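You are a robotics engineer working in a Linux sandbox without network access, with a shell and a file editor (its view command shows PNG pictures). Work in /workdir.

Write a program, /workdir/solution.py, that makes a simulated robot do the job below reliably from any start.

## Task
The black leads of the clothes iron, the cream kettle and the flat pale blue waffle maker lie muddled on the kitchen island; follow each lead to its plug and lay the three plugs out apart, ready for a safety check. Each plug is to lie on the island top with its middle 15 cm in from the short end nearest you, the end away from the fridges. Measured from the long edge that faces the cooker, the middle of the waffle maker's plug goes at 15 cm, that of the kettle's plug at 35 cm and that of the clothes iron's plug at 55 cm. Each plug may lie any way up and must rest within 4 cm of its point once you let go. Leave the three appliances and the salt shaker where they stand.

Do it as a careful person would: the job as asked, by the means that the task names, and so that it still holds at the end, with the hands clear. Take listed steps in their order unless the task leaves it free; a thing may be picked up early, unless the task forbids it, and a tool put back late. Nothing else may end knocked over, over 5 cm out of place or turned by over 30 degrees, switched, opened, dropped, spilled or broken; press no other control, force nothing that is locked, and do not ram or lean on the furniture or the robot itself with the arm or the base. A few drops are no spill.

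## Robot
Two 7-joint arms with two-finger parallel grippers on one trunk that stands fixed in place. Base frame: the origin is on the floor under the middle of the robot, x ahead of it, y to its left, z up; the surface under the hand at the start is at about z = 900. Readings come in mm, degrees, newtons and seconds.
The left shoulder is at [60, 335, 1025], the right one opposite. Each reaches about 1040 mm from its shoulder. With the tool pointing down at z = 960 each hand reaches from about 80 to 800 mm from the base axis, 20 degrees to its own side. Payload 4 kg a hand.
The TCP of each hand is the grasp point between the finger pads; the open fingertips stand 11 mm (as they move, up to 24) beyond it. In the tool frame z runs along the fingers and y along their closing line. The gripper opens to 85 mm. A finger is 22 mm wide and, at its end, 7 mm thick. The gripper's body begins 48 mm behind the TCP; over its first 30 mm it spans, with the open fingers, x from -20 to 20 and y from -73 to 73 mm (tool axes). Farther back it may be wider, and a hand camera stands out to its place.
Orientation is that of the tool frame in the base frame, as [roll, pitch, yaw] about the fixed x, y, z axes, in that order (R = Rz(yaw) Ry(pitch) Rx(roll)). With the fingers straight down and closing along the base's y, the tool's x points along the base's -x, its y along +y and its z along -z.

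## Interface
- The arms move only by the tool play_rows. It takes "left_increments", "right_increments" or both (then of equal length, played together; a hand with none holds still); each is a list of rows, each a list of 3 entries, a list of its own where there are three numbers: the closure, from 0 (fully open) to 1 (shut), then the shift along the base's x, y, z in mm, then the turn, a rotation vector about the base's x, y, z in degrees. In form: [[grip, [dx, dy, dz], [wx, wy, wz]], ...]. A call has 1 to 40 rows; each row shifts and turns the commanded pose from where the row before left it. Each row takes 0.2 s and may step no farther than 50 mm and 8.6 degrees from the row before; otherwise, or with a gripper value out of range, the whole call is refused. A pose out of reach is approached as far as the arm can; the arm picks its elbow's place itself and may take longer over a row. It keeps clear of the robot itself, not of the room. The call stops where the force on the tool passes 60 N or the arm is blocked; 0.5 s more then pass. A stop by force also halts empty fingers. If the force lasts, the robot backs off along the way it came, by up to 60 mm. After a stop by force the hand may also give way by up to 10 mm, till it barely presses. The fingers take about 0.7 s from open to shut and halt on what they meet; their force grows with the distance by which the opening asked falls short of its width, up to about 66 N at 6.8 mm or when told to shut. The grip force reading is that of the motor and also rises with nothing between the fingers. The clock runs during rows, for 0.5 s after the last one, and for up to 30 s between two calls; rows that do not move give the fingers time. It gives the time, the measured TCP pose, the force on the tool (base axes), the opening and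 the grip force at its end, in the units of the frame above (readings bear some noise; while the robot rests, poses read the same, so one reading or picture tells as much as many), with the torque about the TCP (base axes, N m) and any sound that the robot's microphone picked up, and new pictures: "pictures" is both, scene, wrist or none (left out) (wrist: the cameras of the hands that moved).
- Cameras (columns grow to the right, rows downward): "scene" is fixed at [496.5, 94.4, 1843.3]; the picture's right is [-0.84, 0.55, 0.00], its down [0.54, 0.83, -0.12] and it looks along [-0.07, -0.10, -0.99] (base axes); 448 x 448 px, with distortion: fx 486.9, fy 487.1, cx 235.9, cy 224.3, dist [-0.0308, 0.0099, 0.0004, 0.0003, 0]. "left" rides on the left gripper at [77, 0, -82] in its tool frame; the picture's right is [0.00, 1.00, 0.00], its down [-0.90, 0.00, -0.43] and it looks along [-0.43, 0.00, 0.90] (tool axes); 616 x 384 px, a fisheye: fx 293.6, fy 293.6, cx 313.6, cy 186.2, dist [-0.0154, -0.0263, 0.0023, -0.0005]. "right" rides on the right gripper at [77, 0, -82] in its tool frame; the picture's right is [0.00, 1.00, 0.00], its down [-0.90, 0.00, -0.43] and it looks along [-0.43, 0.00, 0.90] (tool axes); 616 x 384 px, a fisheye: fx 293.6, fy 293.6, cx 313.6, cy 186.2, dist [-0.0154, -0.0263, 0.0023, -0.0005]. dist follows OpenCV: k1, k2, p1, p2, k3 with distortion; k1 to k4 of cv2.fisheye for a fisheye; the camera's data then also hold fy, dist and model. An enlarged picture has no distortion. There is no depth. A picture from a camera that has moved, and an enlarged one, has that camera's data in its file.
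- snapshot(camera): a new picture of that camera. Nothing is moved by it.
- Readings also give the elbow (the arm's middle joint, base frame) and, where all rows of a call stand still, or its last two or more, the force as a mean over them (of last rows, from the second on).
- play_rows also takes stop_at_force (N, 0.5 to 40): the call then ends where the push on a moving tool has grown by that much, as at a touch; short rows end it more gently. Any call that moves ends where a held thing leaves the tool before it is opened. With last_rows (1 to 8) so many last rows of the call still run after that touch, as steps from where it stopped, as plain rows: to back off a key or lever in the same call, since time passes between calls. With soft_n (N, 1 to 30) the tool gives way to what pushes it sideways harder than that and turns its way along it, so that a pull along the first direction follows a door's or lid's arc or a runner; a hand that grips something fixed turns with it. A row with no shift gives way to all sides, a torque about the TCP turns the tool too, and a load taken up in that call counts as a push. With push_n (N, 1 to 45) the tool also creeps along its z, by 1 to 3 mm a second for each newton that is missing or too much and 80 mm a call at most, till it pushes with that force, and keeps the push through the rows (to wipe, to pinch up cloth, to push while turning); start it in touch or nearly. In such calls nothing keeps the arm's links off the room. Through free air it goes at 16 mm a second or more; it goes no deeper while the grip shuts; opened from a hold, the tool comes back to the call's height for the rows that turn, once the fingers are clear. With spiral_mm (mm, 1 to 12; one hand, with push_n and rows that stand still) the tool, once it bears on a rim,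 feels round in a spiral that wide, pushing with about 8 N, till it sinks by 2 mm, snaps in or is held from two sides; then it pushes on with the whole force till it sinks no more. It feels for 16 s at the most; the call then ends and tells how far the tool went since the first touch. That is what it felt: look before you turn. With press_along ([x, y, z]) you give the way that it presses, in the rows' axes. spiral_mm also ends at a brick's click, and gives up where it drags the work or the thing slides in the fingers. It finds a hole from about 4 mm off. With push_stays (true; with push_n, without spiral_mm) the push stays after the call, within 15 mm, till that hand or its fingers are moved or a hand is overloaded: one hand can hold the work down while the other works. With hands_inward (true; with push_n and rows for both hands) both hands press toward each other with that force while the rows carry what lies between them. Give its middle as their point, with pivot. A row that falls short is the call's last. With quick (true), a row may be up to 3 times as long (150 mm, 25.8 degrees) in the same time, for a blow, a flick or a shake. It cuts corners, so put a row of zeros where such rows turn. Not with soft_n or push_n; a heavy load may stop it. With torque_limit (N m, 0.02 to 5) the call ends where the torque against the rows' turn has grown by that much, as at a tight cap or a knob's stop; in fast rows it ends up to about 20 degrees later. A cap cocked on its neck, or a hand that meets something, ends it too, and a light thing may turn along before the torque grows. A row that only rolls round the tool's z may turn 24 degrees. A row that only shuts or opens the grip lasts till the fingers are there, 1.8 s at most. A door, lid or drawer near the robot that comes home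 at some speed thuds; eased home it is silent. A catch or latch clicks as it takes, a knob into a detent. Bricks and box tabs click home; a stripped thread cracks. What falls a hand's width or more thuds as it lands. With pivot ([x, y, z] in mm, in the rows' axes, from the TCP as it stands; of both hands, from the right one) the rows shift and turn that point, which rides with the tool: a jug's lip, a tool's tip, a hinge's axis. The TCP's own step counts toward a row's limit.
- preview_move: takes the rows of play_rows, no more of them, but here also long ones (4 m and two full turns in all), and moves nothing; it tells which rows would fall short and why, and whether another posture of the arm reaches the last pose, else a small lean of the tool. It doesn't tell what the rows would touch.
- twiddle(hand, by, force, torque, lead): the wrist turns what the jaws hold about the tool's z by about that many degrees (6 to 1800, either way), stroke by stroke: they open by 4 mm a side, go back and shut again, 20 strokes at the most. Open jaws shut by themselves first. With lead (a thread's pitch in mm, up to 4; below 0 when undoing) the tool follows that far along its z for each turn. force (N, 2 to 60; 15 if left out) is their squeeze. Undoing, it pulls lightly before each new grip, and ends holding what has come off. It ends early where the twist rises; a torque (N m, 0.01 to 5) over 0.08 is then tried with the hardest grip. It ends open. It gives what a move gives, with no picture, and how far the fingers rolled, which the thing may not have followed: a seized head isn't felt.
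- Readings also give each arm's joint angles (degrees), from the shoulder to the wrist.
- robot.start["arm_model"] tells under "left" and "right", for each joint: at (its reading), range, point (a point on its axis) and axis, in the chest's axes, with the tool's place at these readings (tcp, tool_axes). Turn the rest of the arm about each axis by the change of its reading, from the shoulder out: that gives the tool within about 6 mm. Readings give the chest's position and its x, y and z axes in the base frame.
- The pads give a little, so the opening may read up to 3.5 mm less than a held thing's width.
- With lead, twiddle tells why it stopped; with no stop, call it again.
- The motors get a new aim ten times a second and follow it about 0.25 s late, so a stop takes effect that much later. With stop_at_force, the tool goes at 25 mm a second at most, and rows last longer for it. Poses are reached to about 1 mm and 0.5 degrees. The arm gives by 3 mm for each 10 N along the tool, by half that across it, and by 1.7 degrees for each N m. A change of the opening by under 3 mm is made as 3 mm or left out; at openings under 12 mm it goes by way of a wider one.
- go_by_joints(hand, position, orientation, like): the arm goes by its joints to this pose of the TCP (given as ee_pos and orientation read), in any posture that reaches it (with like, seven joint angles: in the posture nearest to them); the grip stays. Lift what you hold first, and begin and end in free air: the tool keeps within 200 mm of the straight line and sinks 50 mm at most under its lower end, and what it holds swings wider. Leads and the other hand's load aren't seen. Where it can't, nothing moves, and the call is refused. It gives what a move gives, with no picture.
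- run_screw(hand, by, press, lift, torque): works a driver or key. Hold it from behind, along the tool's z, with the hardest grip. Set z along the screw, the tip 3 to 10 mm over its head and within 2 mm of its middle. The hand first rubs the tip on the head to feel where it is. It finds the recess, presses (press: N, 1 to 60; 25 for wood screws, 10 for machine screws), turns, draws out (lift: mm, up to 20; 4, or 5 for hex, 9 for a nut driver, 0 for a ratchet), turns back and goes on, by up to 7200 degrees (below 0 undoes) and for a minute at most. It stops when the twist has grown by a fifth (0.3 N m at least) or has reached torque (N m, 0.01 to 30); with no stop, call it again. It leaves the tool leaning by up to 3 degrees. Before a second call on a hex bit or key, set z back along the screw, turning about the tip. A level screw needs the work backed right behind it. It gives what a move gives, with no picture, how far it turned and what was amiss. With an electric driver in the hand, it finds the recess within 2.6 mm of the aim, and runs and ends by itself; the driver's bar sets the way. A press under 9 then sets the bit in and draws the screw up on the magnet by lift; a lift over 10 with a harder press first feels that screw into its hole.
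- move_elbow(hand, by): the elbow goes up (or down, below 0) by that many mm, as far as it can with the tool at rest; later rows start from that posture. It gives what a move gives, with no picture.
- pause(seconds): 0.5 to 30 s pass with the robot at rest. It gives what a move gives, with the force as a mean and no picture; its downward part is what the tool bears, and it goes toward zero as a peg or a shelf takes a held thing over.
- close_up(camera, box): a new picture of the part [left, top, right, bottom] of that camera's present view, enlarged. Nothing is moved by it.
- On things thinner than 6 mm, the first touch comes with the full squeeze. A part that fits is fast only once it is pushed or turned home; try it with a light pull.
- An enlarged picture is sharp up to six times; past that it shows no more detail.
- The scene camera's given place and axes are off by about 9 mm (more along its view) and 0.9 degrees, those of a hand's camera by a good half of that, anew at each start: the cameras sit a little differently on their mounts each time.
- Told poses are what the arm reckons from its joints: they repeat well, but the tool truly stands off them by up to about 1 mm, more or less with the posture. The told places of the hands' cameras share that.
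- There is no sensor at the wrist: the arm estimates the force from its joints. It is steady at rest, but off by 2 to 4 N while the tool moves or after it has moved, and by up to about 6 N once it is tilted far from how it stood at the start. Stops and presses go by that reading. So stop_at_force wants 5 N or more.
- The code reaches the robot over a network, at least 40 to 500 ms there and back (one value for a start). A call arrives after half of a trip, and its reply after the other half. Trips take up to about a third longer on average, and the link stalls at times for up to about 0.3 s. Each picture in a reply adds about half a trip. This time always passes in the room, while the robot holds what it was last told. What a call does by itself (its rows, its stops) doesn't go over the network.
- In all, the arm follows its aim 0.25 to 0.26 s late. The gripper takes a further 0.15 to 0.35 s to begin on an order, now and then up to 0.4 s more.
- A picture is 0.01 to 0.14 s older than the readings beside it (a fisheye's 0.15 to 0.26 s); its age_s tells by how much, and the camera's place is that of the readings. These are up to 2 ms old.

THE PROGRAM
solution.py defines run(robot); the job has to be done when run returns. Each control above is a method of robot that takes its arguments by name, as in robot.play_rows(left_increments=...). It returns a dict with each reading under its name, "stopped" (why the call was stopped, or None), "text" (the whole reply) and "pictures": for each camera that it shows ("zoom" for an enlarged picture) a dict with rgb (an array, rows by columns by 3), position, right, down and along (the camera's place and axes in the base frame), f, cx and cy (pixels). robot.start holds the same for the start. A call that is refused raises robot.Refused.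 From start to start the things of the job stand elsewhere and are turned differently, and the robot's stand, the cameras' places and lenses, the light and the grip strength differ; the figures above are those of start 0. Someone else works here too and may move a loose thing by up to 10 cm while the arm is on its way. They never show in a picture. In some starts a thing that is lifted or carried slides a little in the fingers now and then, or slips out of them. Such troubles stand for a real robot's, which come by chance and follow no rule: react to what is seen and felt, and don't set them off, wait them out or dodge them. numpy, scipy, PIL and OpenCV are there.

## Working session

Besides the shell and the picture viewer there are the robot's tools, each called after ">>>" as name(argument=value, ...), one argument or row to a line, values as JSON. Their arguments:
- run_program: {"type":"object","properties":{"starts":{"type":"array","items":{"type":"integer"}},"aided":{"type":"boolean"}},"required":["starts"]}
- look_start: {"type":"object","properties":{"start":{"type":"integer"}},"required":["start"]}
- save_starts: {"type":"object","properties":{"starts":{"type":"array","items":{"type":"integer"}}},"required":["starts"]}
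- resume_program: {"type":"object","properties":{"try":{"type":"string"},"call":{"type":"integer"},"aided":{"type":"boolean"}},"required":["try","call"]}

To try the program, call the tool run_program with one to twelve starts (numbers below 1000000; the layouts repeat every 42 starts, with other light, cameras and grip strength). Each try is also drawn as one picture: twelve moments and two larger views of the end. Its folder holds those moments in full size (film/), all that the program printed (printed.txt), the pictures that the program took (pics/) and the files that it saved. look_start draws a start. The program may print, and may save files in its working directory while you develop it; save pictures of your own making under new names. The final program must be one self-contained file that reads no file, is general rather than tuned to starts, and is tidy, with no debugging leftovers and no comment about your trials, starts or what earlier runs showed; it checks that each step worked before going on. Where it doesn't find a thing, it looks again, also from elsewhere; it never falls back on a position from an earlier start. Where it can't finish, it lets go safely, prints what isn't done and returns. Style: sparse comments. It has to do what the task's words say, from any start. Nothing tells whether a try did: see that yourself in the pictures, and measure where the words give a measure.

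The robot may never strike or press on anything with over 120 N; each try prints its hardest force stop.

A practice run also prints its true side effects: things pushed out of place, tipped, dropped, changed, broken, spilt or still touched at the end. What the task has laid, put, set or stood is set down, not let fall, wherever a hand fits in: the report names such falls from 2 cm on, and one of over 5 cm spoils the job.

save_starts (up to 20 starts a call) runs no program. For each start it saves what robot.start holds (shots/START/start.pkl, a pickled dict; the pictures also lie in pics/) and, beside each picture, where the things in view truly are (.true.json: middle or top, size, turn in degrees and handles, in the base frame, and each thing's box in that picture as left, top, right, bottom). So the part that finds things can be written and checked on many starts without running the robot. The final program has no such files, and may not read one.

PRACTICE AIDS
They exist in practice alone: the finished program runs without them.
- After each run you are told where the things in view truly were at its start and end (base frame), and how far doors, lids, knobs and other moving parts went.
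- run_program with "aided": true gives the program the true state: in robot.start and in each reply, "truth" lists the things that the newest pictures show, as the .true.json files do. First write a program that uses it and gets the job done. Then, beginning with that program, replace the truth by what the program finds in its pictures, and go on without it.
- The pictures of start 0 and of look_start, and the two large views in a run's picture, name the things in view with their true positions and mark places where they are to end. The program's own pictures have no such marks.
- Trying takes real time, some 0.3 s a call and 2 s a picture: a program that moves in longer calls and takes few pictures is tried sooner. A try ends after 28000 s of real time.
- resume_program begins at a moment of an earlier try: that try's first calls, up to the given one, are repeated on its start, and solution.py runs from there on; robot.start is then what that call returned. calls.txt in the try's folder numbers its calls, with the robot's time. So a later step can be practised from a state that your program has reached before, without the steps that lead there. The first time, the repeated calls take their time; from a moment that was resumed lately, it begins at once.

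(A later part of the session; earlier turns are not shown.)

```bash
cd /workdir/runs/006_start0; head -32 printed.txt; ls pics/*.png | xargs -n1 basename | tr '\n' ' '; cat > /workdir/dev/sheet.py <<'E'
import cv2,numpy as np,sys,glob
def sheet(files,out,H=384,W=1850):
    rows=[];cur=[];w=0
    for f in files:
        im=cv2.imread(f) if isinstance(f,str) else f
        im=cv2.resize(im,(int(im.shape[1]*H/im.shape[0]),H),interpolation=cv2.INTER_AREA)
        if isinstance(f,str): cv2.putText(im,f.split('/')[-1][:-4],(3,15),0,0.5,(0,255,0),1)
        if w+im.shape[1]>W: rows.append(cur);cur=[];w=0
        cur.append(im);w+=im.shape[1]
    rows.append(cur)
    rows=[np.hstack(r) for r in rows]; W=max(r.shape[1] for r in rows)
    cv2.imwrite(out,np.vstack([np.pad(r,((0,0),(0,W-r.shape[1]),(0,0))) for r in rows]))
if __name__=='__main__':
    sheet(sys.argv[2:],'/workdir/view/a.png',int(sys.argv[1]))
E
```

```text
left [ 300  400 1200] -> [300.0, 400.2, 1199.8] [-2.1, 3.7, 0.6] 85.0 0.0 [55.6, -17.5, 48.4, 86.6, 13.2, 104.6, 174.9] None 4.3
right [ 450 -200  975] -> [450.1, -200.4, 975.0] [2.4, 3.1, -1.3] 85.0 0.1 [27.6, 18.7, -20.7, 111.4, 48.1, 63.1, 94.9] None 6.0
right [ 420 -110  935] -> [420.4, -109.3, 935.3] [3.8, 1.6, -3.2] 85.0 0.1 [71.4, 28.1, 8.3, 118.4, 59.2, 56.9, 41.8] None 7.9
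right [ 450 -130 1030] -> [449.7, -130.1, 1030.0] [0.9, 0.8, 0.0] 85.0 0.1 [28.8, 18.5, 2.6, 87.1, -0.9, 74.2, 102.2] None 10.3
    waffle iron plug [481.0, -144.0, 922.0] 126.0 6
    kettle base plug [546.0, -109.0, 921.0] -122.0 14
    iron plug [723.0, -23.0, 921.0] -49.0 1
right [ 481. -144. 1010.] -> [480.8, -144.4, 1009.9] [0.8, 0.4, -1.8] 64.4 0.0 [26.0, 22.5, 3.5, 84.9, -1.4, 72.9, 103.6] None 11.8
right [ 481. -144.  935.] -> [480.6, -144.0, 935.1] [-0.4, -0.1, 1.6] 64.4 0.2 [25.2, 26.4, 2.5, 93.5, -1.5, 60.1, 103.7] None 13.4
right [ 481. -144.  935.] -> [481.8, -144.4, 935.2] [0.2, 0.0, 3.3] 46.5 66.0 [25.1, 26.4, 2.4, 93.5, -1.6, 60.0, 103.9] None 14.8
    waffle iron plug [477.0, -147.0, 918.0] 126.0 33
    kettle base plug [544.0, -108.0, 919.0] -122.0 32
    iron plug [721.0, -22.0, 922.0] -50.0 7
right [ 481. -144.  990.] -> [480.4, -143.9, 990.0] [0.1, -0.8, -0.6] 46.5 65.2 [26.7, 23.1, 4.0, 87.8, -1.2, 69.1, 103.3] None 16.3
    waffle iron plug [476.0, -147.0, 973.0] 126.0 34
    kettle base plug [546.0, -108.0, 920.0] -121.0 26
    iron plug [723.0, -24.0, 921.0] -51.0 2
right [ 405 -132  990] -> [405.3, -131.7, 989.4] [1.5, 0.8, -0.6] 46.5 65.4 [31.1, 15.5, 1.7, 99.2, -0.4, 65.3, 96.5] None 17.9
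    waffle iron plug [401.0, -135.0, 972.0] 126.0 34
    kettle base plug [546.0, -108.0, 920.0] -121.0 26
    iron plug [723.0, -24.0, 921.0] -51.0 2
right [ 405 -132  935] -> [405.5, -132.1, 935.3] [0.1, -0.1, 1.0] 46.5 65.4 [30.5, 19.2, 1.1, 105.1, -0.4, 55.7, 96.5] None 19.9
    waffle iron plug [401.0, -135.0, 918.0] 126.0 34
    kettle base plug [546.0, -108.0, 919.0] -121.0 27
    iron plug [720.0, -22.0, 923.0] -52.0 12
right [ 405 -132  935] -> [404.4, -131.8, 934.8] [0.4, -0.1, -1.1] 59.5 0.4 [30.5, 19.1, 1.0, 105.3, -0.3, 55.5, 96.8] None 21.4
    waffle iron plug [404.0, -129.0, 919.0] 121.0 30
    kettle base plug [546.0, -108.0, 919.0] -121.0 26
    iron plug [717.0, -19.0, 924.0] -51.0 22
right [ 405 -132 1040] -> [404.9, -132.3, 1039.6] [1.0, 0.7, -0.4] 59.5 0.1 [29.5, 13.2, 0.2, 92.6, -0.4, 74.4, 97.1] None 23.5
    waffle iron plug [402.0, -127.0, 921.0] 103.0 14
    kettle base plug [546.0, -108.0, 920.0] -121.0 26
000_left.png 000_right.png 000_scene.png 002_right.png 002_scene.png 003_right.png 003_scene.png 004_zoom.png 006_scene.png 007_right.png 007_scene.png 008_right.png 009_right.png 010_right.png 010_scene.png 011_right.png 011_scene.png 012_right.png 012_scene.png 013_right.png 014_right.png 014_scene.png 015_scene.png 016_right.png 016_scene.png 017_right.png 018_right.png 019_right.png 019_scene.png 020_right.png 020_scene.png 021_right.png 021_scene.png 022_right.png 023_right.png 023_scene.png 025_scene.png 026_zoom.png 
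```

```bash
cd /workdir/runs/006_start0/pics; python3 /workdir/dev/sheet.py 384 002_right.png 003_right.png 004_zoom.png 007_right.png 008_right.png 009_right.png 011_right.png 014_right.png 018_right.png 020_right.png 023_right.png 026_zoom.png
```

```text
(no output)
```

View /workdir/view/a.png

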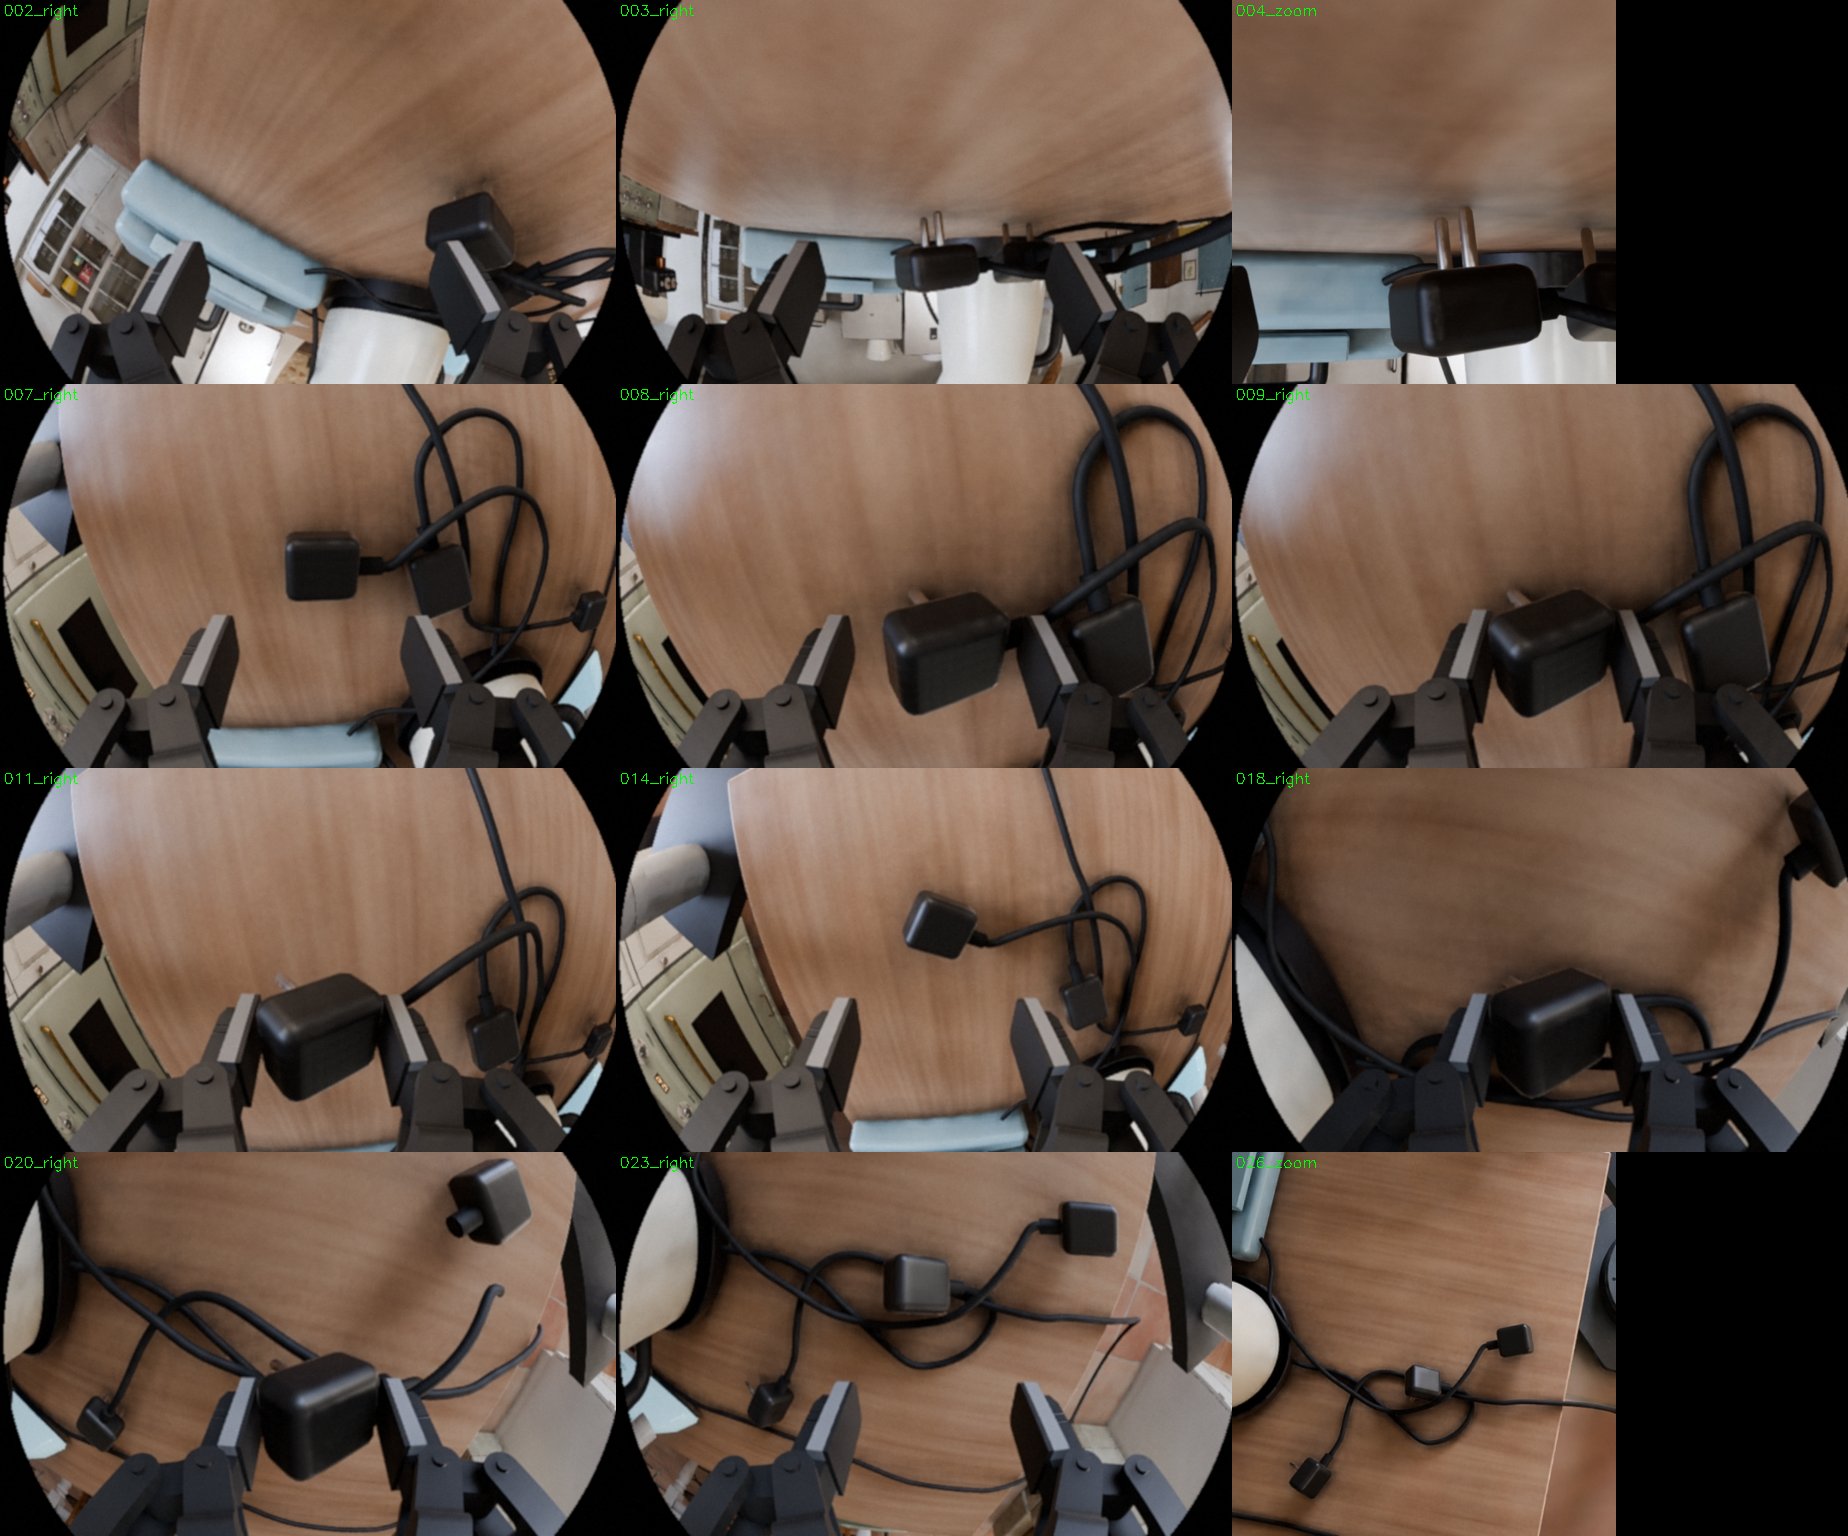

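```bash
cd /workdir; cat > dev/aided1.py <<'E'
import numpy as np, pickle, time, itertools
from scipy.spatial.transform import Rotation as Rot

TOP=900.0
SIDE={'left':1,'right':-1}
DOWN=np.diag([-1.0,1.0,-1.0])
def turn(v): return Rot.from_rotvec(np.radians(v)).as_matrix()
def unit(v): return v/np.linalg.norm(v,axis=-1,keepdims=True)
def wrap(a): return (a+180)%360-180
def tool_axes(q): return turn([q[4],q[5],0])@turn([0,0,q[3]])@DOWN
def pose_of(p,R,hand):
    z=R[:,2]; ax=np.cross([0,0,-1.0],z); s=np.linalg.norm(ax)
    lean=ax/s*np.degrees(np.arctan2(s,-z[2])) if s>1e-9 else np.zeros(3)
    F=turn(-lean)@R@DOWN
    a=np.degrees(np.arctan2(F[1,0],F[0,0]))
    s=SIDE[hand]; mid=np.degrees(np.arctan2(p[1]-335*s,p[0]-60))+180*s
    return np.array([*p,mid+wrap(a-mid),lean[0],lean[1]])
def posture(hand,p,R):
    s=SIDE[hand]; S=np.array([60,335*s,1025.0]); W=p-309.5*R[:,2]
    d=np.linalg.norm(W-S); e=(W-S)/d
    al=(421**2-314**2+d*d)/(2*d); up=unit(np.array([0,0,1.0])-e*e[2])
    E=S+al*e+np.sqrt(max(421**2-al*al,0))*up
    f=unit(W-E); n=unit(np.cross(f,R[:,2]))
    j6=np.degrees(np.arccos(f@R[:,2]))
    j7=wrap(180+s*np.degrees(np.arctan2(np.cross(n,R[:,1])@R[:,2],n@R[:,1])))
    return d,j6,j7
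def strain(hand,p,R):
    d,j6,j7=posture(hand,p,R)
    return max((d-715)/15,(j6-105)/10,(abs(j7)-150)/15,(25-j6)/10,0)
HAND=np.array([[0,y,z,r] for y in(-1,1) for y,z,r in((y*36,0,13),(y*40,-25,16),(y*50,-55,23))]+
   [[0,0,-75,32],[0,0,-115,45],[0,0,-160,48],[0,0,-220,48],[0,0,-300,55],[77,0,-82,27],[50,0,-110,25],[58,-28,-165,28],[58,28,-165,28]],float)

class Rob:
    def __init__(s,robot):
        s.robot=robot; s.r=robot.start; s.grip={'left':0,'right':0}; s.shots=[]
    def pose(s,h):
        q=pose_of(np.array(s.r[h+'_ee_pos']),Rot.from_euler('xyz',s.r[h+'_orientation'],degrees=True).as_matrix(),h)
        sg=SIDE[h]; mid=np.degrees(np.arctan2(q[1]-335*sg,q[0]-60))+180*sg
        want=mid-sg*s.r[h+'_joint angles'][6]
        q[3]=want+wrap(q[3]-want); return q
    def rows(s,h,way,step=45,start=None,ang=8):
        q0=s.pose(h) if start is None else start; out=[]
        for q1 in way:
            d=q1-q0; n=int(max(1,np.ceil(np.linalg.norm(d[:3])/step),np.ceil((abs(d[3])+np.linalg.norm(d[4:]))/ang)))
            for i in range(n):
                w=Rot.from_matrix(tool_axes(q0+d*(i+1)/n)@tool_axes(q0+d*i/n).T).as_rotvec(degrees=True)
                out.append([s.grip[h],(d[:3]/n).tolist(),w.tolist()])
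            q0=q1
        return out
    def play(s,rows,pictures=None,**k):
        n=max(map(len,rows.values()))
        rows={h:r+[[s.grip[h],[0,0,0],[0,0,0]]]*(n-len(r)) for h,r in rows.items()}
        for i in range(0,n,40):
            kk=dict(k)
            if pictures and i+40>=n: kk['pictures']=pictures
            s.r=s.robot.play_rows(**{h+'_increments':r[i:i+40] for h,r in rows.items()},**kk)
            if s.r['stopped']: print('   stopped',s.r['stopped']); break
        return s.r
    def move(s,h,*way,step=45,ang=8,**k):
        r=s.play({h:s.rows(h,way,step,ang=ang)},**k); e=s.pose(h)-way[-1]
        if np.abs(e).max()>4: print('   off',h,e.round(),np.round(r[h+'_joint angles']),posture(h,way[-1][:3],tool_axes(way[-1])))
        return r
    def jaws(s,h,mm):
        s.grip[h]=float(np.clip(1-mm/85,0,1)); return s.play({h:[[s.grip[h],[0,0,0],[0,0,0]]]*2})
    def keep(s,tag,r):
        for c,p in r['pictures'].items():
            s.shots.append(dict(tag=tag,cam=c,pic=p,read={k:v for k,v in r.items() if k not in('pictures','text')}))
PARK={'left':np.array([270,480,1130,80,0,0.]),'right':np.array([270,-480,1130,-80,0,0.])}
NAMES=['waffle iron plug','kettle base plug','iron plug']
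def run(robot):
    R=Rob(robot); T={}
    def upd(r):
        for t in r['truth']: T[t['name']]=t
    upd(robot.start)
    R.play({h:R.rows(h,[PARK[h]]) for h in SIDE})
    r=robot.snapshot(camera='scene'); upd(r); R.keep('scene',r); sc=r['pictures']['scene']
    u=np.array([1,-1,0])/2**.5; v=np.array([1,1,0])/2**.5
    if 'island top' in T: O=np.array(T['island top']['top'])-630*u-351*v
    else: O=np.array([*T['kettle base']['centre'][:2],900])-419*u-336*v
    at=lambda a,b,z=0: O+a*u+b*v+[0,0,z]
    def px(P):
        d=P-sc['position']; return np.array([sc['cx']+sc['f']*(d@sc['right'])/(d@sc['along']),sc['cy']+sc['f']*(d@sc['down'])/(d@sc['along'])])
    def zoom(tag):
        P=np.array([px(at(a,b)) for a in(0,400) for b in(80,620)]); lo=P.min(0).clip(0,447); hi=P.max(0).clip(0,447)
        r=robot.close_up(camera='scene',box=[int(x) for x in(*lo,*hi)]); R.keep(tag,r); upd(r)
    def view(h,eye,target,a):
        z=unit(target-eye); best=None
        x=turn([0,0,a])@[-1,0,0.]; right=unit(np.cross(z,x)); down=np.cross(z,right)
        M=np.c_[right,down,z]@np.array([[0,1,0],[-.9027,0,-.4304],[-.4304,0,.9027]])
        return pose_of(eye-M@[77,0,-82],M,h)
    def survey(tag):
        for h,vs in (('right',[((60,60,300),(140,200),-20),((260,90,270),(230,270),30-45),((60,300,240),(240,300),-45),((190,260,280),(240,280),-100)]),
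                     ('left',[((20,560,300),(130,480),70),((200,560,280),(220,380),-20+360),((110,400,280),(230,400),30)])):
            for eye,tg,a in vs:
                c=[view(h,at(*eye),at(*tg),a+d) for d in range(0,360,15)]
                q=min(c,key=lambda q:strain(h,q[:3],tool_axes(q))*50+np.linalg.norm(q[4:])+0.05*abs(q[3]-R.pose(h)[3]))
                print('   view',h,q.round(),strain(h,q[:3],tool_axes(q)))
                R.move(h,q); r=robot.snapshot(camera=h); r.update({k:v for k,v in R.r.items() if k.startswith(h)}); R.keep(tag,r); upd(r)
            R.move(h,PARK[h])
    zoom('z0'); survey('s0'); zoom('z0')
    K=at(419,336)
    def gap(p,M):
        P=p+HAND[:,:3]@M.T; r=HAND[:,3]
        k=np.maximum(np.linalg.norm(P[:,:2]-K[:2],axis=1)-82,P[:,2]-1140)-r
        w=np.maximum(np.maximum(395-(P-O)@u,(P-O)@v-230),P[:,2]-985)-r
        t=(P[6:,2]-r[6:]-950)
        return min(k.min(),w.min(),t.min()+10)
    goals=[at(150,b) for b in(150,350,550)]
    anchors=[at(395,205),at(330,336),None]
    def errs(): return [float(np.linalg.norm(np.array(T[n]['centre'][:2])-g[:2])) for n,g in zip(NAMES,goals)]
    def show(tag): print(tag,' '.join('%s(%4d,%4d,%3d) y%4d t%3d'%(n[0],(T[n]['centre']-O)@u,(T[n]['centre']-O)@v,T[n]['centre'][2]-900,wrap(T[n]['yaw']-45),T[n]['tilt']) for n in NAMES),np.round(errs()),flush=True)
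    show('start')
    last=None
    for it in range(9):
        e=errs()
        if max(e)<25: break
        order=[0,2,1]
        i=order[it] if it<3 else next(j for j in order if e[j]>=25)
        if e[i]<20: continue
        t=T[NAMES[i]]; c=np.array(t['centre'],float); c[2]=TOP+33 if t['tilt']<45 else TOP+28
        g=goals[i]+[0,0,c[2]-TOP]
        dy=0
        if anchors[i] is not None:
            f=lambda p:np.degrees(np.arctan2(*(p-anchors[i])[1::-1])); dy=wrap(f(g)-f(c))
        best=[]
        for h,fl,pit,rol in itertools.product(SIDE,(0,180),range(-40,41,10),range(-20,21,10)):
            M=turn([0,0,t['yaw']-90+fl])@DOWN@turn([0,pit,0])@turn([rol,0,0])
            q=pose_of(c,M,h); q2=q.copy(); q2[:3]=g; q2[3]+=dy
            up=np.array([0,0,70,0,0,0.])
            for k in (1,.5,0):
                q2[4:]=q[4:]*k; M2=tool_axes(q2)
                cost=100*max(strain(h,c,M),strain(h,c-70*M[:,2],M),strain(h,c+[0,0,40],M),strain(h,g+[0,0,40],M2),strain(h,g-70*M2[:,2],M2))+0.3*abs(pit)+abs(rol)+8*max(0,20-min(gap(c,M),gap(g,M2)))+.2*(1-k)*np.linalg.norm(q[4:])
                if abs(pose_of(g,M2,h)[3]-q2[3])>1: cost+=500
                best.append((cost,h,q,q2.copy(),pit,rol))
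        cost,h,q,q2,pit,rol=min(best,key=lambda b:b[0])
        print('move',NAMES[i],h,'cost %.0f'%cost,pit,rol,'dy %.0f'%dy,q.round())
        back=lambda q,d:q-np.r_[tool_axes(q)[:,2]*d,0,0,0]
        hi=lambda q:np.r_[q[:2],1100,q[3:]]
        R.grip[h]=1-56/85
        R.move(h,hi(back(q,120)),back(q,70))
        r=R.move(h,q,step=15); upd(r); show('  down')
        r=R.jaws(h,25); upd(r); show('  grip %.1f'%r[h+'_opening'])
        lift=np.array([0,0,40,0,0,0.])
        r=R.move(h,q+lift,q2+lift,step=15,ang=4); upd(r); show('  over')
        r=R.move(h,q2,step=10); upd(r); show('  set  %s'%r[h+'_force'])
        R.jaws(h,56)
        r=R.move(h,back(q2,70),step=15); upd(r); show('  free')
        R.move(h,hi(back(q2,120)),PARK[h]); zoom('z%d'%(it+1)); show('  end ')
    r=robot.pause(seconds=5); upd(r); show('final')
    survey('s1'); zoom('zz'); show('final')
    pickle.dump(dict(shots=R.shots,O=O),open('out.pkl','wb'))
E
cp dev/aided1.py solution.py
```

```text
(no output)
```

>>> run_program(
  starts=[0,1],
  aided=true,
)

```text
start 0: the program ran to its end; ended at 267 s after 110 calls; force stops 0; side effects: none; picture: runs/007_start0/film.png
truly, at the start (base frame, mm): waffle iron plug middle [486.0, -146.0, 922.0], turned 128.0 degrees; island top top [887.0, -329.0, 900.0], turned -45.0 degrees; kettle base plug middle [548.0, -110.0, 921.0], turned -122.0 degrees; iron plug middle [723.0, -23.0, 921.0], turned -48.0 degrees; waffle iron cord middle [599.0, -116.0, 928.0]; kettle base cord middle [561.0, -56.0, 916.0]; kettle lid middle [730.0, -188.0, 1115.0], turned to -0.0 degrees (shut 0.0, open 82.0); waffle iron lid middle [628.0, -402.0, 955.0], turned to -0.0 degrees (shut 0.0, open 100.0); kettle middle [751.0, -169.0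, 1014.0], turned 45.0 degrees; iron cord middle [695.0, -82.0, 917.0]; waffle iron middle [635.0, -408.0, 931.0], turned 45.0 degrees; kettle base middle [728.0, -191.0, 911.0], turned 45.0 degrees
truly, at the end (base frame, mm): waffle iron plug middle [410.0, -131.0, 921.0], turned 108.0 degrees; kettle base plug middle [536.0, -2.0, 920.0], turned 166.0 degrees; iron plug middle [690.0, 147.0, 920.0], turned -48.0 degrees; waffle iron lid middle [628.0, -402.0, 955.0], turned to -0.0 degrees (shut 0.0, open 100.0); waffle iron middle [635.0, -408.0, 931.0], turned 45.0 degrees
truly, parts that move: kettle lid turns from 0 (shut) to 82 (open) degrees: -0 at the start, -0 to -0 on the way, -0 at the end; waffle iron lid turns from 0 (shut) to 100 (open) degrees: -0 at the start, -0 to -0 on the way, -0 at the end; iron heat dial turns from 0 (shut) to 270 (open) degrees: 0 at the start, 0 to 0 on the way, 0 at the end; right stool seat slides from 0 (shut) to 140 (open) mm: 135 at the start, 135 to 135 on the way, 135 at the end; kettle switch turns from 0 (shut) to 14 (open) degrees: 0 at the start, 0 to 0 on the way, 0 at the end
3 t 17 k( 154, 319, 20) y 128 t 24 i( 156, 561, 21) y -93 t  2 [ 5. 30. 13.]
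move kettle base plug left cost 0 0 0 dy -10 [529. -15. 933.  83.   0.   0.]
  down w( 152, 153, 21) y  63 t 17 k( 154, 319, 20) y 128 t 24 i( 156, 561, 21) y -93 t  2 [ 5. 30. 13.]
  grip 36.0 w( 152, 153, 21) y  63 t 17 k( 154, 319, 20) y 128 t 24 i( 156, 561, 21) y -93 t  2 [ 5. 30. 13.]
  over w( 152, 153, 21) y  63 t 17 k( 149, 350, 60) y 118 t 24 i( 126, 564, 19) y -91 t 63 [ 5.  0. 28.]
  set  [-0.7, 1.8, -1.0] w( 152, 153, 21) y  63 t 17 k( 149, 350, 20) y 119 t 23 i( 126, 564, 19) y -91 t 63 [ 5.  0. 28.]
  free w( 152, 153, 21) y  63 t 17 k( 150, 334, 20) y 121 t 24 i( 126, 564, 19) y -91 t 63 [ 5. 16. 28.]
  end  w( 152, 153, 21) y  63 t 17 k( 150, 334, 20) y 121 t 24 i( 126, 564, 19) y -91 t 63 [ 5. 16. 28.]
move iron plug left cost 0 0 0 dy 0 [682. 178. 928. 224.   0.   0.]
   off left [-13.   9. 101.  -4.  -0.   0.] [ 14.  56.   8.   6.  -8. 119. -52.] (np.float64(700.9559543937122), np.float64(93.40544590145988), np.float64(-58.166214767517204))
  down w( 152, 153, 21) y  63 t 17 k( 150, 334, 20) y 121 t 24 i( 127, 563, 19) y -91 t 64 [ 5. 16. 26.]
  grip 53.2 w( 152, 153, 21) y  63 t 17 k( 150, 334, 20) y 121 t 24 i( 128, 563, 19) y -91 t 64 [ 5. 16. 25.]
  over w( 152, 153, 21) y  63 t 17 k( 150, 334, 20) y 121 t 24 i( 153, 548, 56) y -92 t 64 [ 5. 16.  4.]
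  set  [-3.6, 3.7, 2.7] w( 152, 153, 21) y  63 t 17 k( 150, 334, 20) y 121 t 24 i( 153, 548, 19) y -91 t 64 [ 5. 16.  4.]
  free w( 152, 153, 21) y  63 t 17 k( 150, 334, 20) y 121 t 24 i( 154, 548, 20) y -93 t 61 [ 5. 16.  4.]
   off left [ 417. -329.  -65.  144.   -0.   -1.] [ 16.  63. -90.   1.  89. 116. -62.] (np.float64(486.75995110526503), np.float64(89.56676381642711), np.float64(134.62415507994893))
  end  w( 152, 153, 21) y  63 t 17 k( 150, 334, 20) y 121 t 24 i( 154, 548, 20) y -93 t 61 [ 5. 16.  4.]
final w( 152, 153, 21) y  63 t 17 k( 150, 334, 20) y 121 t 24 i( 154, 548, 20) y -93 t 61 [ 5. 16.  4.]
   view right [ 357. -124. 1121.   -5.   10.   -2.] 0
   view right [ 489. -178. 1100. -300.    5.   -7.] 0
   view right [ 513.  -27. 1075.  -45.   -8.   -8.] 0
   view right [ 556. -112. 1081.  -40.   12.   10.] 0
   view left [ 6.060e+02  1.750e+02  1.116e+03  2.650e+02  1.000e+00 -6.000e+00] 0
   view left [ 663.   77. 1103.  190.  -23.   -5.] 0
   view left [ 590.   12. 1093.  286.    9.  -10.] 0
final w( 152, 153, 21) y  63 t 17 k( 150, 334, 20) y 121 t 24 i( 154, 548, 20) y -93 t 61 [ 5. 16.  4.]

start 1: the program ran to its end; ended at 165 s after 65 calls; force stops 0; side effects: none; picture: runs/007_start1/film.png
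truly, at the start (base frame, mm): waffle iron plug middle [523.0, -121.0, 920.0], turned -15.0 degrees; island top top [923.0, -293.0, 900.0], turned -45.0 degrees; kettle base plug middle [595.0, -37.0, 921.0], turned -40.0 degrees; iron plug middle [673.0, 75.0, 921.0], turned 10.0 degrees; waffle iron cord middle [528.0, -165.0, 922.0]; kettle base cord middle [609.0, -123.0, 912.0]; kettle lid middle [766.0, -153.0, 1115.0], turned to -0.0 degrees (shut 0.0, open 82.0)
truly, at the end (base frame, mm): waffle iron plug middle [445.0, -105.0, 920.0], turned 25.0 degrees; kettle base plug middle [585.0, 23.0, 921.0], turned -41.0 degrees; iron plug middle [725.0, 184.0, 920.0], turned 6.0 degrees; waffle iron lid middle [664.0, -367.0, 955.0], turned to -0.0 degrees (shut 0.0, open 100.0)
truly, parts that move: kettle lid turns from 0 (shut) to 82 (open) degrees: -0 at the start, -0 to -0 on the way, -0 at the end; waffle iron lid turns from 0 (shut) to 100 (open) degrees: -0 at the start, -0 to -0 on the way, -0 at the end; iron heat dial turns from 0 (shut) to 270 (open) degrees: 0 at the start, 0 to 0 on the way, 0 at the end; right stool seat slides from 0 (shut) to 140 (open) mm: 135 at the start, 135 to 135 on the way, 135 at the end; kettle switch turns from 0 (shut) to 14 (open) degrees: 0 at the start, 0 to 0 on the way, 0 at the end
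er w( 159, 145, 20) y -20 t 21 k( 212, 298, 21) y -86 t  0 i( 151, 548, 62) y -39 t 13 [10. 81.  2.]
  set  [0.7, 0.0, 2.4] w( 159, 145, 20) y -20 t 21 k( 212, 298, 21) y -86 t  0 i( 149, 551, 21) y -39 t 13 [10. 81.  1.]
  free w( 159, 145, 20) y -20 t 21 k( 212, 298, 21) y -86 t  0 i( 152, 548, 20) y -39 t 22 [10. 81.  3.]
   off left [ 450. -255.  -47.   16.  -20.   -2.] [  1.  60.  38.   2. -58. 114.  75.] (np.float64(486.75995110526503), np.float64(89.56676381642711), np.float64(134.62415507994893))
  end  w( 159, 145, 20) y -20 t 21 k( 212, 298, 21) y -86 t  0 i( 152, 548, 20) y -39 t 22 [10. 81.  3.]
move kettle base plug left cost 0 0 0 dy -22 [591. -35. 933. 229.   0.   0.]
   off left [ 16.  33.  94. -17.  -3.  -1.] [ 30.  58. -31.   2.  28. 117. -64.] (np.float64(708.1788262861295), np.float64(95.91154212654624), np.float64(-83.86872567346256))
  down w( 159, 145, 20) y -20 t 21 k( 212, 298, 21) y -86 t  0 i( 152, 548, 20) y -39 t 22 [10. 81.  3.]
  grip 36.0 w( 159, 145, 20) y -20 t 21 k( 212, 298, 22) y -86 t  0 i( 152, 548, 20) y -39 t 22 [10. 81.  3.]
  over w( 159, 145, 20) y -20 t 21 k( 149, 350, 47) y-108 t 12 i( 152, 548, 20) y -39 t 22 [10.  1.  3.]
   off left [ 0. -0. 14.  0. -0. -1.] [ 13.  47. -36.  60.  26.  78. -71.] (np.float64(635.9273130583916), np.float64(74.65631168575246), np.float64(-55.840502579724784))
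  set  [-2.2, 1.4, 19.5] w( 159, 145, 20) y -20 t 21 k( 150, 350, 21) y-108 t 14 i( 152, 548, 20) y -39 t 22 [10.  1.  3.]
   off left [ -1.   1. -13.   0.   0.   1.] [ 14.  47. -35.  53.  24.  87. -69.] (np.float64(663.1391614839721), np.float64(85.81703074337598), np.float64(-55.840502579724784))
  free w( 159, 145, 20) y -20 t 21 k( 162, 337, 21) y -85 t  3 i( 152, 548, 20) y -39 t 22 [10. 18.  3.]
  end  w( 159, 145, 20) y -20 t 21 k( 167, 335, 21) y -86 t  3 i( 152, 548, 20) y -39 t 22 [10. 23.  3.]
final w( 159, 145, 20) y -20 t 21 k( 167, 335, 21) y -86 t  3 i( 152, 548, 20) y -39 t 22 [10. 23.  3.]
   view right [ 393.  -88. 1121.   -5.   10.   -2.] 0
   view right [ 525. -142. 1100. -300.    5.   -7.] 0
   view right [ 549.    9. 1075.  -45.   -8.   -8.] 0
   view right [ 585.  -82. 1080.  -54.   17.    5.] 0
   view left [ 6.420e+02  2.110e+02  1.116e+03  2.650e+02  1.000e+00 -6.000e+00] 0
   view left [ 699.  113. 1103.  190.  -23.   -5.] 0.13019447920942942
   view left [ 626.   48. 1093.  286.    9.  -10.] 0
final w( 159, 145, 20) y -20 t 21 k( 167, 335, 21) y -86 t  3 i( 152, 548, 20) y -39 t 22 [10. 23.  3.]
```

```bash
cd /workdir; grep -v view runs/007_start0/printed.txt | cut -c1-130 | head -42; ls -la runs/007_start0/out.pkl; df -h . | tail -1; python3 dev/sheet.py 300 $(ls runs/007_start0/pics/*.png | tail -n +4)
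```

```text
start w( 217, 196, 22) y  83 t  1 k( 235, 266, 21) y-167 t  7 i( 297, 451, 21) y -93 t  1 [ 82. 120. 178.]
move waffle iron plug left cost 0 0 0 dy 10 [ 486. -146.  933.   38.    0.    0.]
   off left [-5. 16. 97.  1.  0. -0.] [ 47.  54. -10.  10.   9. 116.  92.] (np.float64(703.9128142035773), np.float64(94.663387012
  down w( 217, 196, 22) y  83 t  1 k( 235, 266, 21) y-167 t  7 i( 297, 451, 21) y -93 t  1 [ 82. 120. 178.]
  grip 35.7 w( 217, 196, 22) y  83 t  1 k( 235, 266, 21) y-167 t  7 i( 297, 451, 21) y -93 t  1 [ 82. 120. 178.]
  over w( 149, 149, 61) y  93 t  1 k( 229, 264, 20) y-168 t 24 i( 297, 451, 21) y -93 t  1 [  1. 117. 178.]
  set  [-1.0, 1.4, -0.7] w( 149, 149, 22) y  93 t  1 k( 229, 264, 20) y-168 t 24 i( 297, 451, 21) y -93 t  1 [  1. 117. 178.]
  free w( 151, 156, 21) y  63 t  8 k( 229, 264, 20) y-168 t 26 i( 297, 451, 21) y -94 t  1 [  7. 117. 178.]
  end  w( 151, 156, 21) y  63 t  8 k( 229, 264, 20) y-168 t 26 i( 297, 451, 21) y -94 t  1 [  7. 117. 178.]
move iron plug left cost 20 0 -20 dy 0 [723. -23. 933. 221. -15. -13.]
  down w( 151, 156, 21) y  63 t  8 k( 229, 264, 20) y-168 t 26 i( 297, 451, 21) y -94 t  1 [  7. 117. 178.]
  grip 41.6 w( 151, 156, 21) y  63 t  8 k( 229, 264, 20) y-168 t 26 i( 297, 451, 22) y -94 t  1 [  7. 117. 178.]
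  over w( 159, 169, 21) y  64 t 13 k( 229, 264, 20) y-168 t 26 i( 151, 549, 62) y -94 t  1 [ 22. 117.   1.]
  set  [-3.1, 3.9, 4.4] w( 159, 169, 21) y  64 t 13 k( 229, 264, 20) y-168 t 26 i( 150, 550, 24) y -94 t  1 [ 22. 117.   1.]
  free w( 159, 169, 21) y  64 t 13 k( 229, 264, 20) y-168 t 26 i( 156, 548, 21) y -93 t  6 [ 22. 117.   6.]
  end  w( 159, 169, 21) y  64 t 13 k( 229, 264, 20) y-168 t 26 i( 156, 548, 21) y -93 t  6 [ 22. 117.   6.]
move kettle base plug right cost 0 0 0 dy -40 [ 542. -107.  933.  -33.    0.    0.]
  down w( 159, 169, 21) y  64 t 13 k( 229, 264, 20) y-168 t 26 i( 156, 548, 21) y -93 t  6 [ 22. 117.   6.]
  grip 36.0 w( 159, 169, 21) y  64 t 12 k( 229, 264, 20) y-168 t 26 i( 156, 548, 21) y -93 t  6 [ 22. 117.   6.]
   stopped stopped in row 6 (right hand): the held thing left the tool; the commanded pose is now the measured one
   off right [ -4. -90.  -1.  31.  -0.  -0.] [  1.  46. -57.  70.  38.  82.  84.] (np.float64(649.7545147534981), np.float64(80.68
  over w( 159, 170, 21) y  64 t 12 k( 219, 254, 20) y-177 t 26 i( 156, 548, 21) y -93 t  6 [ 23. 118.   6.]
  set  [3.2, -1.4, 0.2] w( 164, 173, 21) y  65 t 12 k( 219, 254, 20) y-178 t 25 i( 156, 548, 21) y -93 t  6 [ 27. 118.   6.]
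  free w( 164, 173, 21) y  65 t 12 k( 219, 254, 20) y-178 t 25 i( 156, 548, 21) y -93 t  6 [ 27. 118.   6.]
  end  w( 164, 173, 21) y  65 t 12 k( 219, 254, 20) y-178 t 25 i( 156, 548, 21) y -93 t  6 [ 27. 118.   6.]
move waffle iron plug left cost 0 0 0 dy 5 [ 432. -125.  933.   20.    0.    0.]
  down w( 164, 173, 21) y  65 t 12 k( 219, 254, 20) y-178 t 25 i( 156, 548, 21) y -93 t  6 [ 27. 118.   6.]
  grip 36.0 w( 164, 173, 21) y  65 t 12 k( 219, 254, 20) y-178 t 25 i( 156, 548, 21) y -93 t  6 [ 27. 118.   6.]
  over w( 149, 149, 58) y  70 t 16 k( 219, 254, 20) y-178 t 25 i( 156, 548, 21) y -93 t  6 [  1. 118.   6.]
  set  [-3.2, 0.9, 3.9] w( 149, 149, 21) y  70 t 16 k( 219, 254, 20) y-178 t 25 i( 156, 548, 21) y -93 t  6 [  1. 118.   6.]
  free w( 155, 150, 21) y  63 t 16 k( 219, 254, 20) y-178 t 25 i( 156, 548, 21) y -93 t  6 [  6. 118.   6.]
  end  w( 155, 150, 21) y  63 t 16 k( 219, 254, 20) y-178 t 25 i( 156, 548, 21) y -93 t  6 [  6. 118.   6.]
move kettle base plug left cost 0 0 0 dy -41 [ 529. -107.  933.  137.    0.    0.]
   off left [-7. 16. 96. -2. -0.  0.] [ 42.  55.  -3.   8.   2. 117.   2.] (np.float64(705.6778656015789), np.float64(95.167648649
  down w( 155, 150, 21) y  63 t 16 k( 219, 254, 20) y-178 t 25 i( 156, 548, 21) y -93 t  6 [  6. 118.   6.]
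  grip 36.0 w( 155, 150, 21) y  63 t 16 k( 220, 254, 20) y-178 t 25 i( 156, 548, 21) y -93 t  6 [  6. 119.   6.]
  over w( 121, 213, 19) y  38 t 65 k( 151, 348, 25) y 141 t 24 i( 155, 562, 21) y -93 t  3 [69.  2. 14.]
   off left [  1. -11.  32.  -0.  -2.  -1.] [ 27.  41. -13.  62.   8.  76.  45.] (np.float64(624.6417940469213), np.float64(72.953
  set  [-3.9, -5.8, 42.2] w( 139, 207, 23) y  56 t 23 k( 155, 346, 21) y 141 t  9 i( 155, 563, 21) y -94 t  1 [58.  7. 15.]
   off left [ -2.  10. -32.   0.   2.   1.] [ 28.  42. -12.  59.  10.  81.  45.] (np.float64(652.3245901161143), np.float64(84.011
  free w( 147, 203, 21) y  57 t 16 k( 159, 343, 20) y 127 t 24 i( 155, 561, 21) y -93 t  4 [53. 12. 12.]
  end  w( 147, 203, 21) y  57 t 16 k( 159, 343, 20) y 127 t 24 i( 155, 561, 21) y -93 t  4 [53. 12. 12.]
-rw-r--r-- 1 agent agent 17223640 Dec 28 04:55 runs/007_start0/out.pkl
/dev/vda        252G  1.6G   80G   2% /
```

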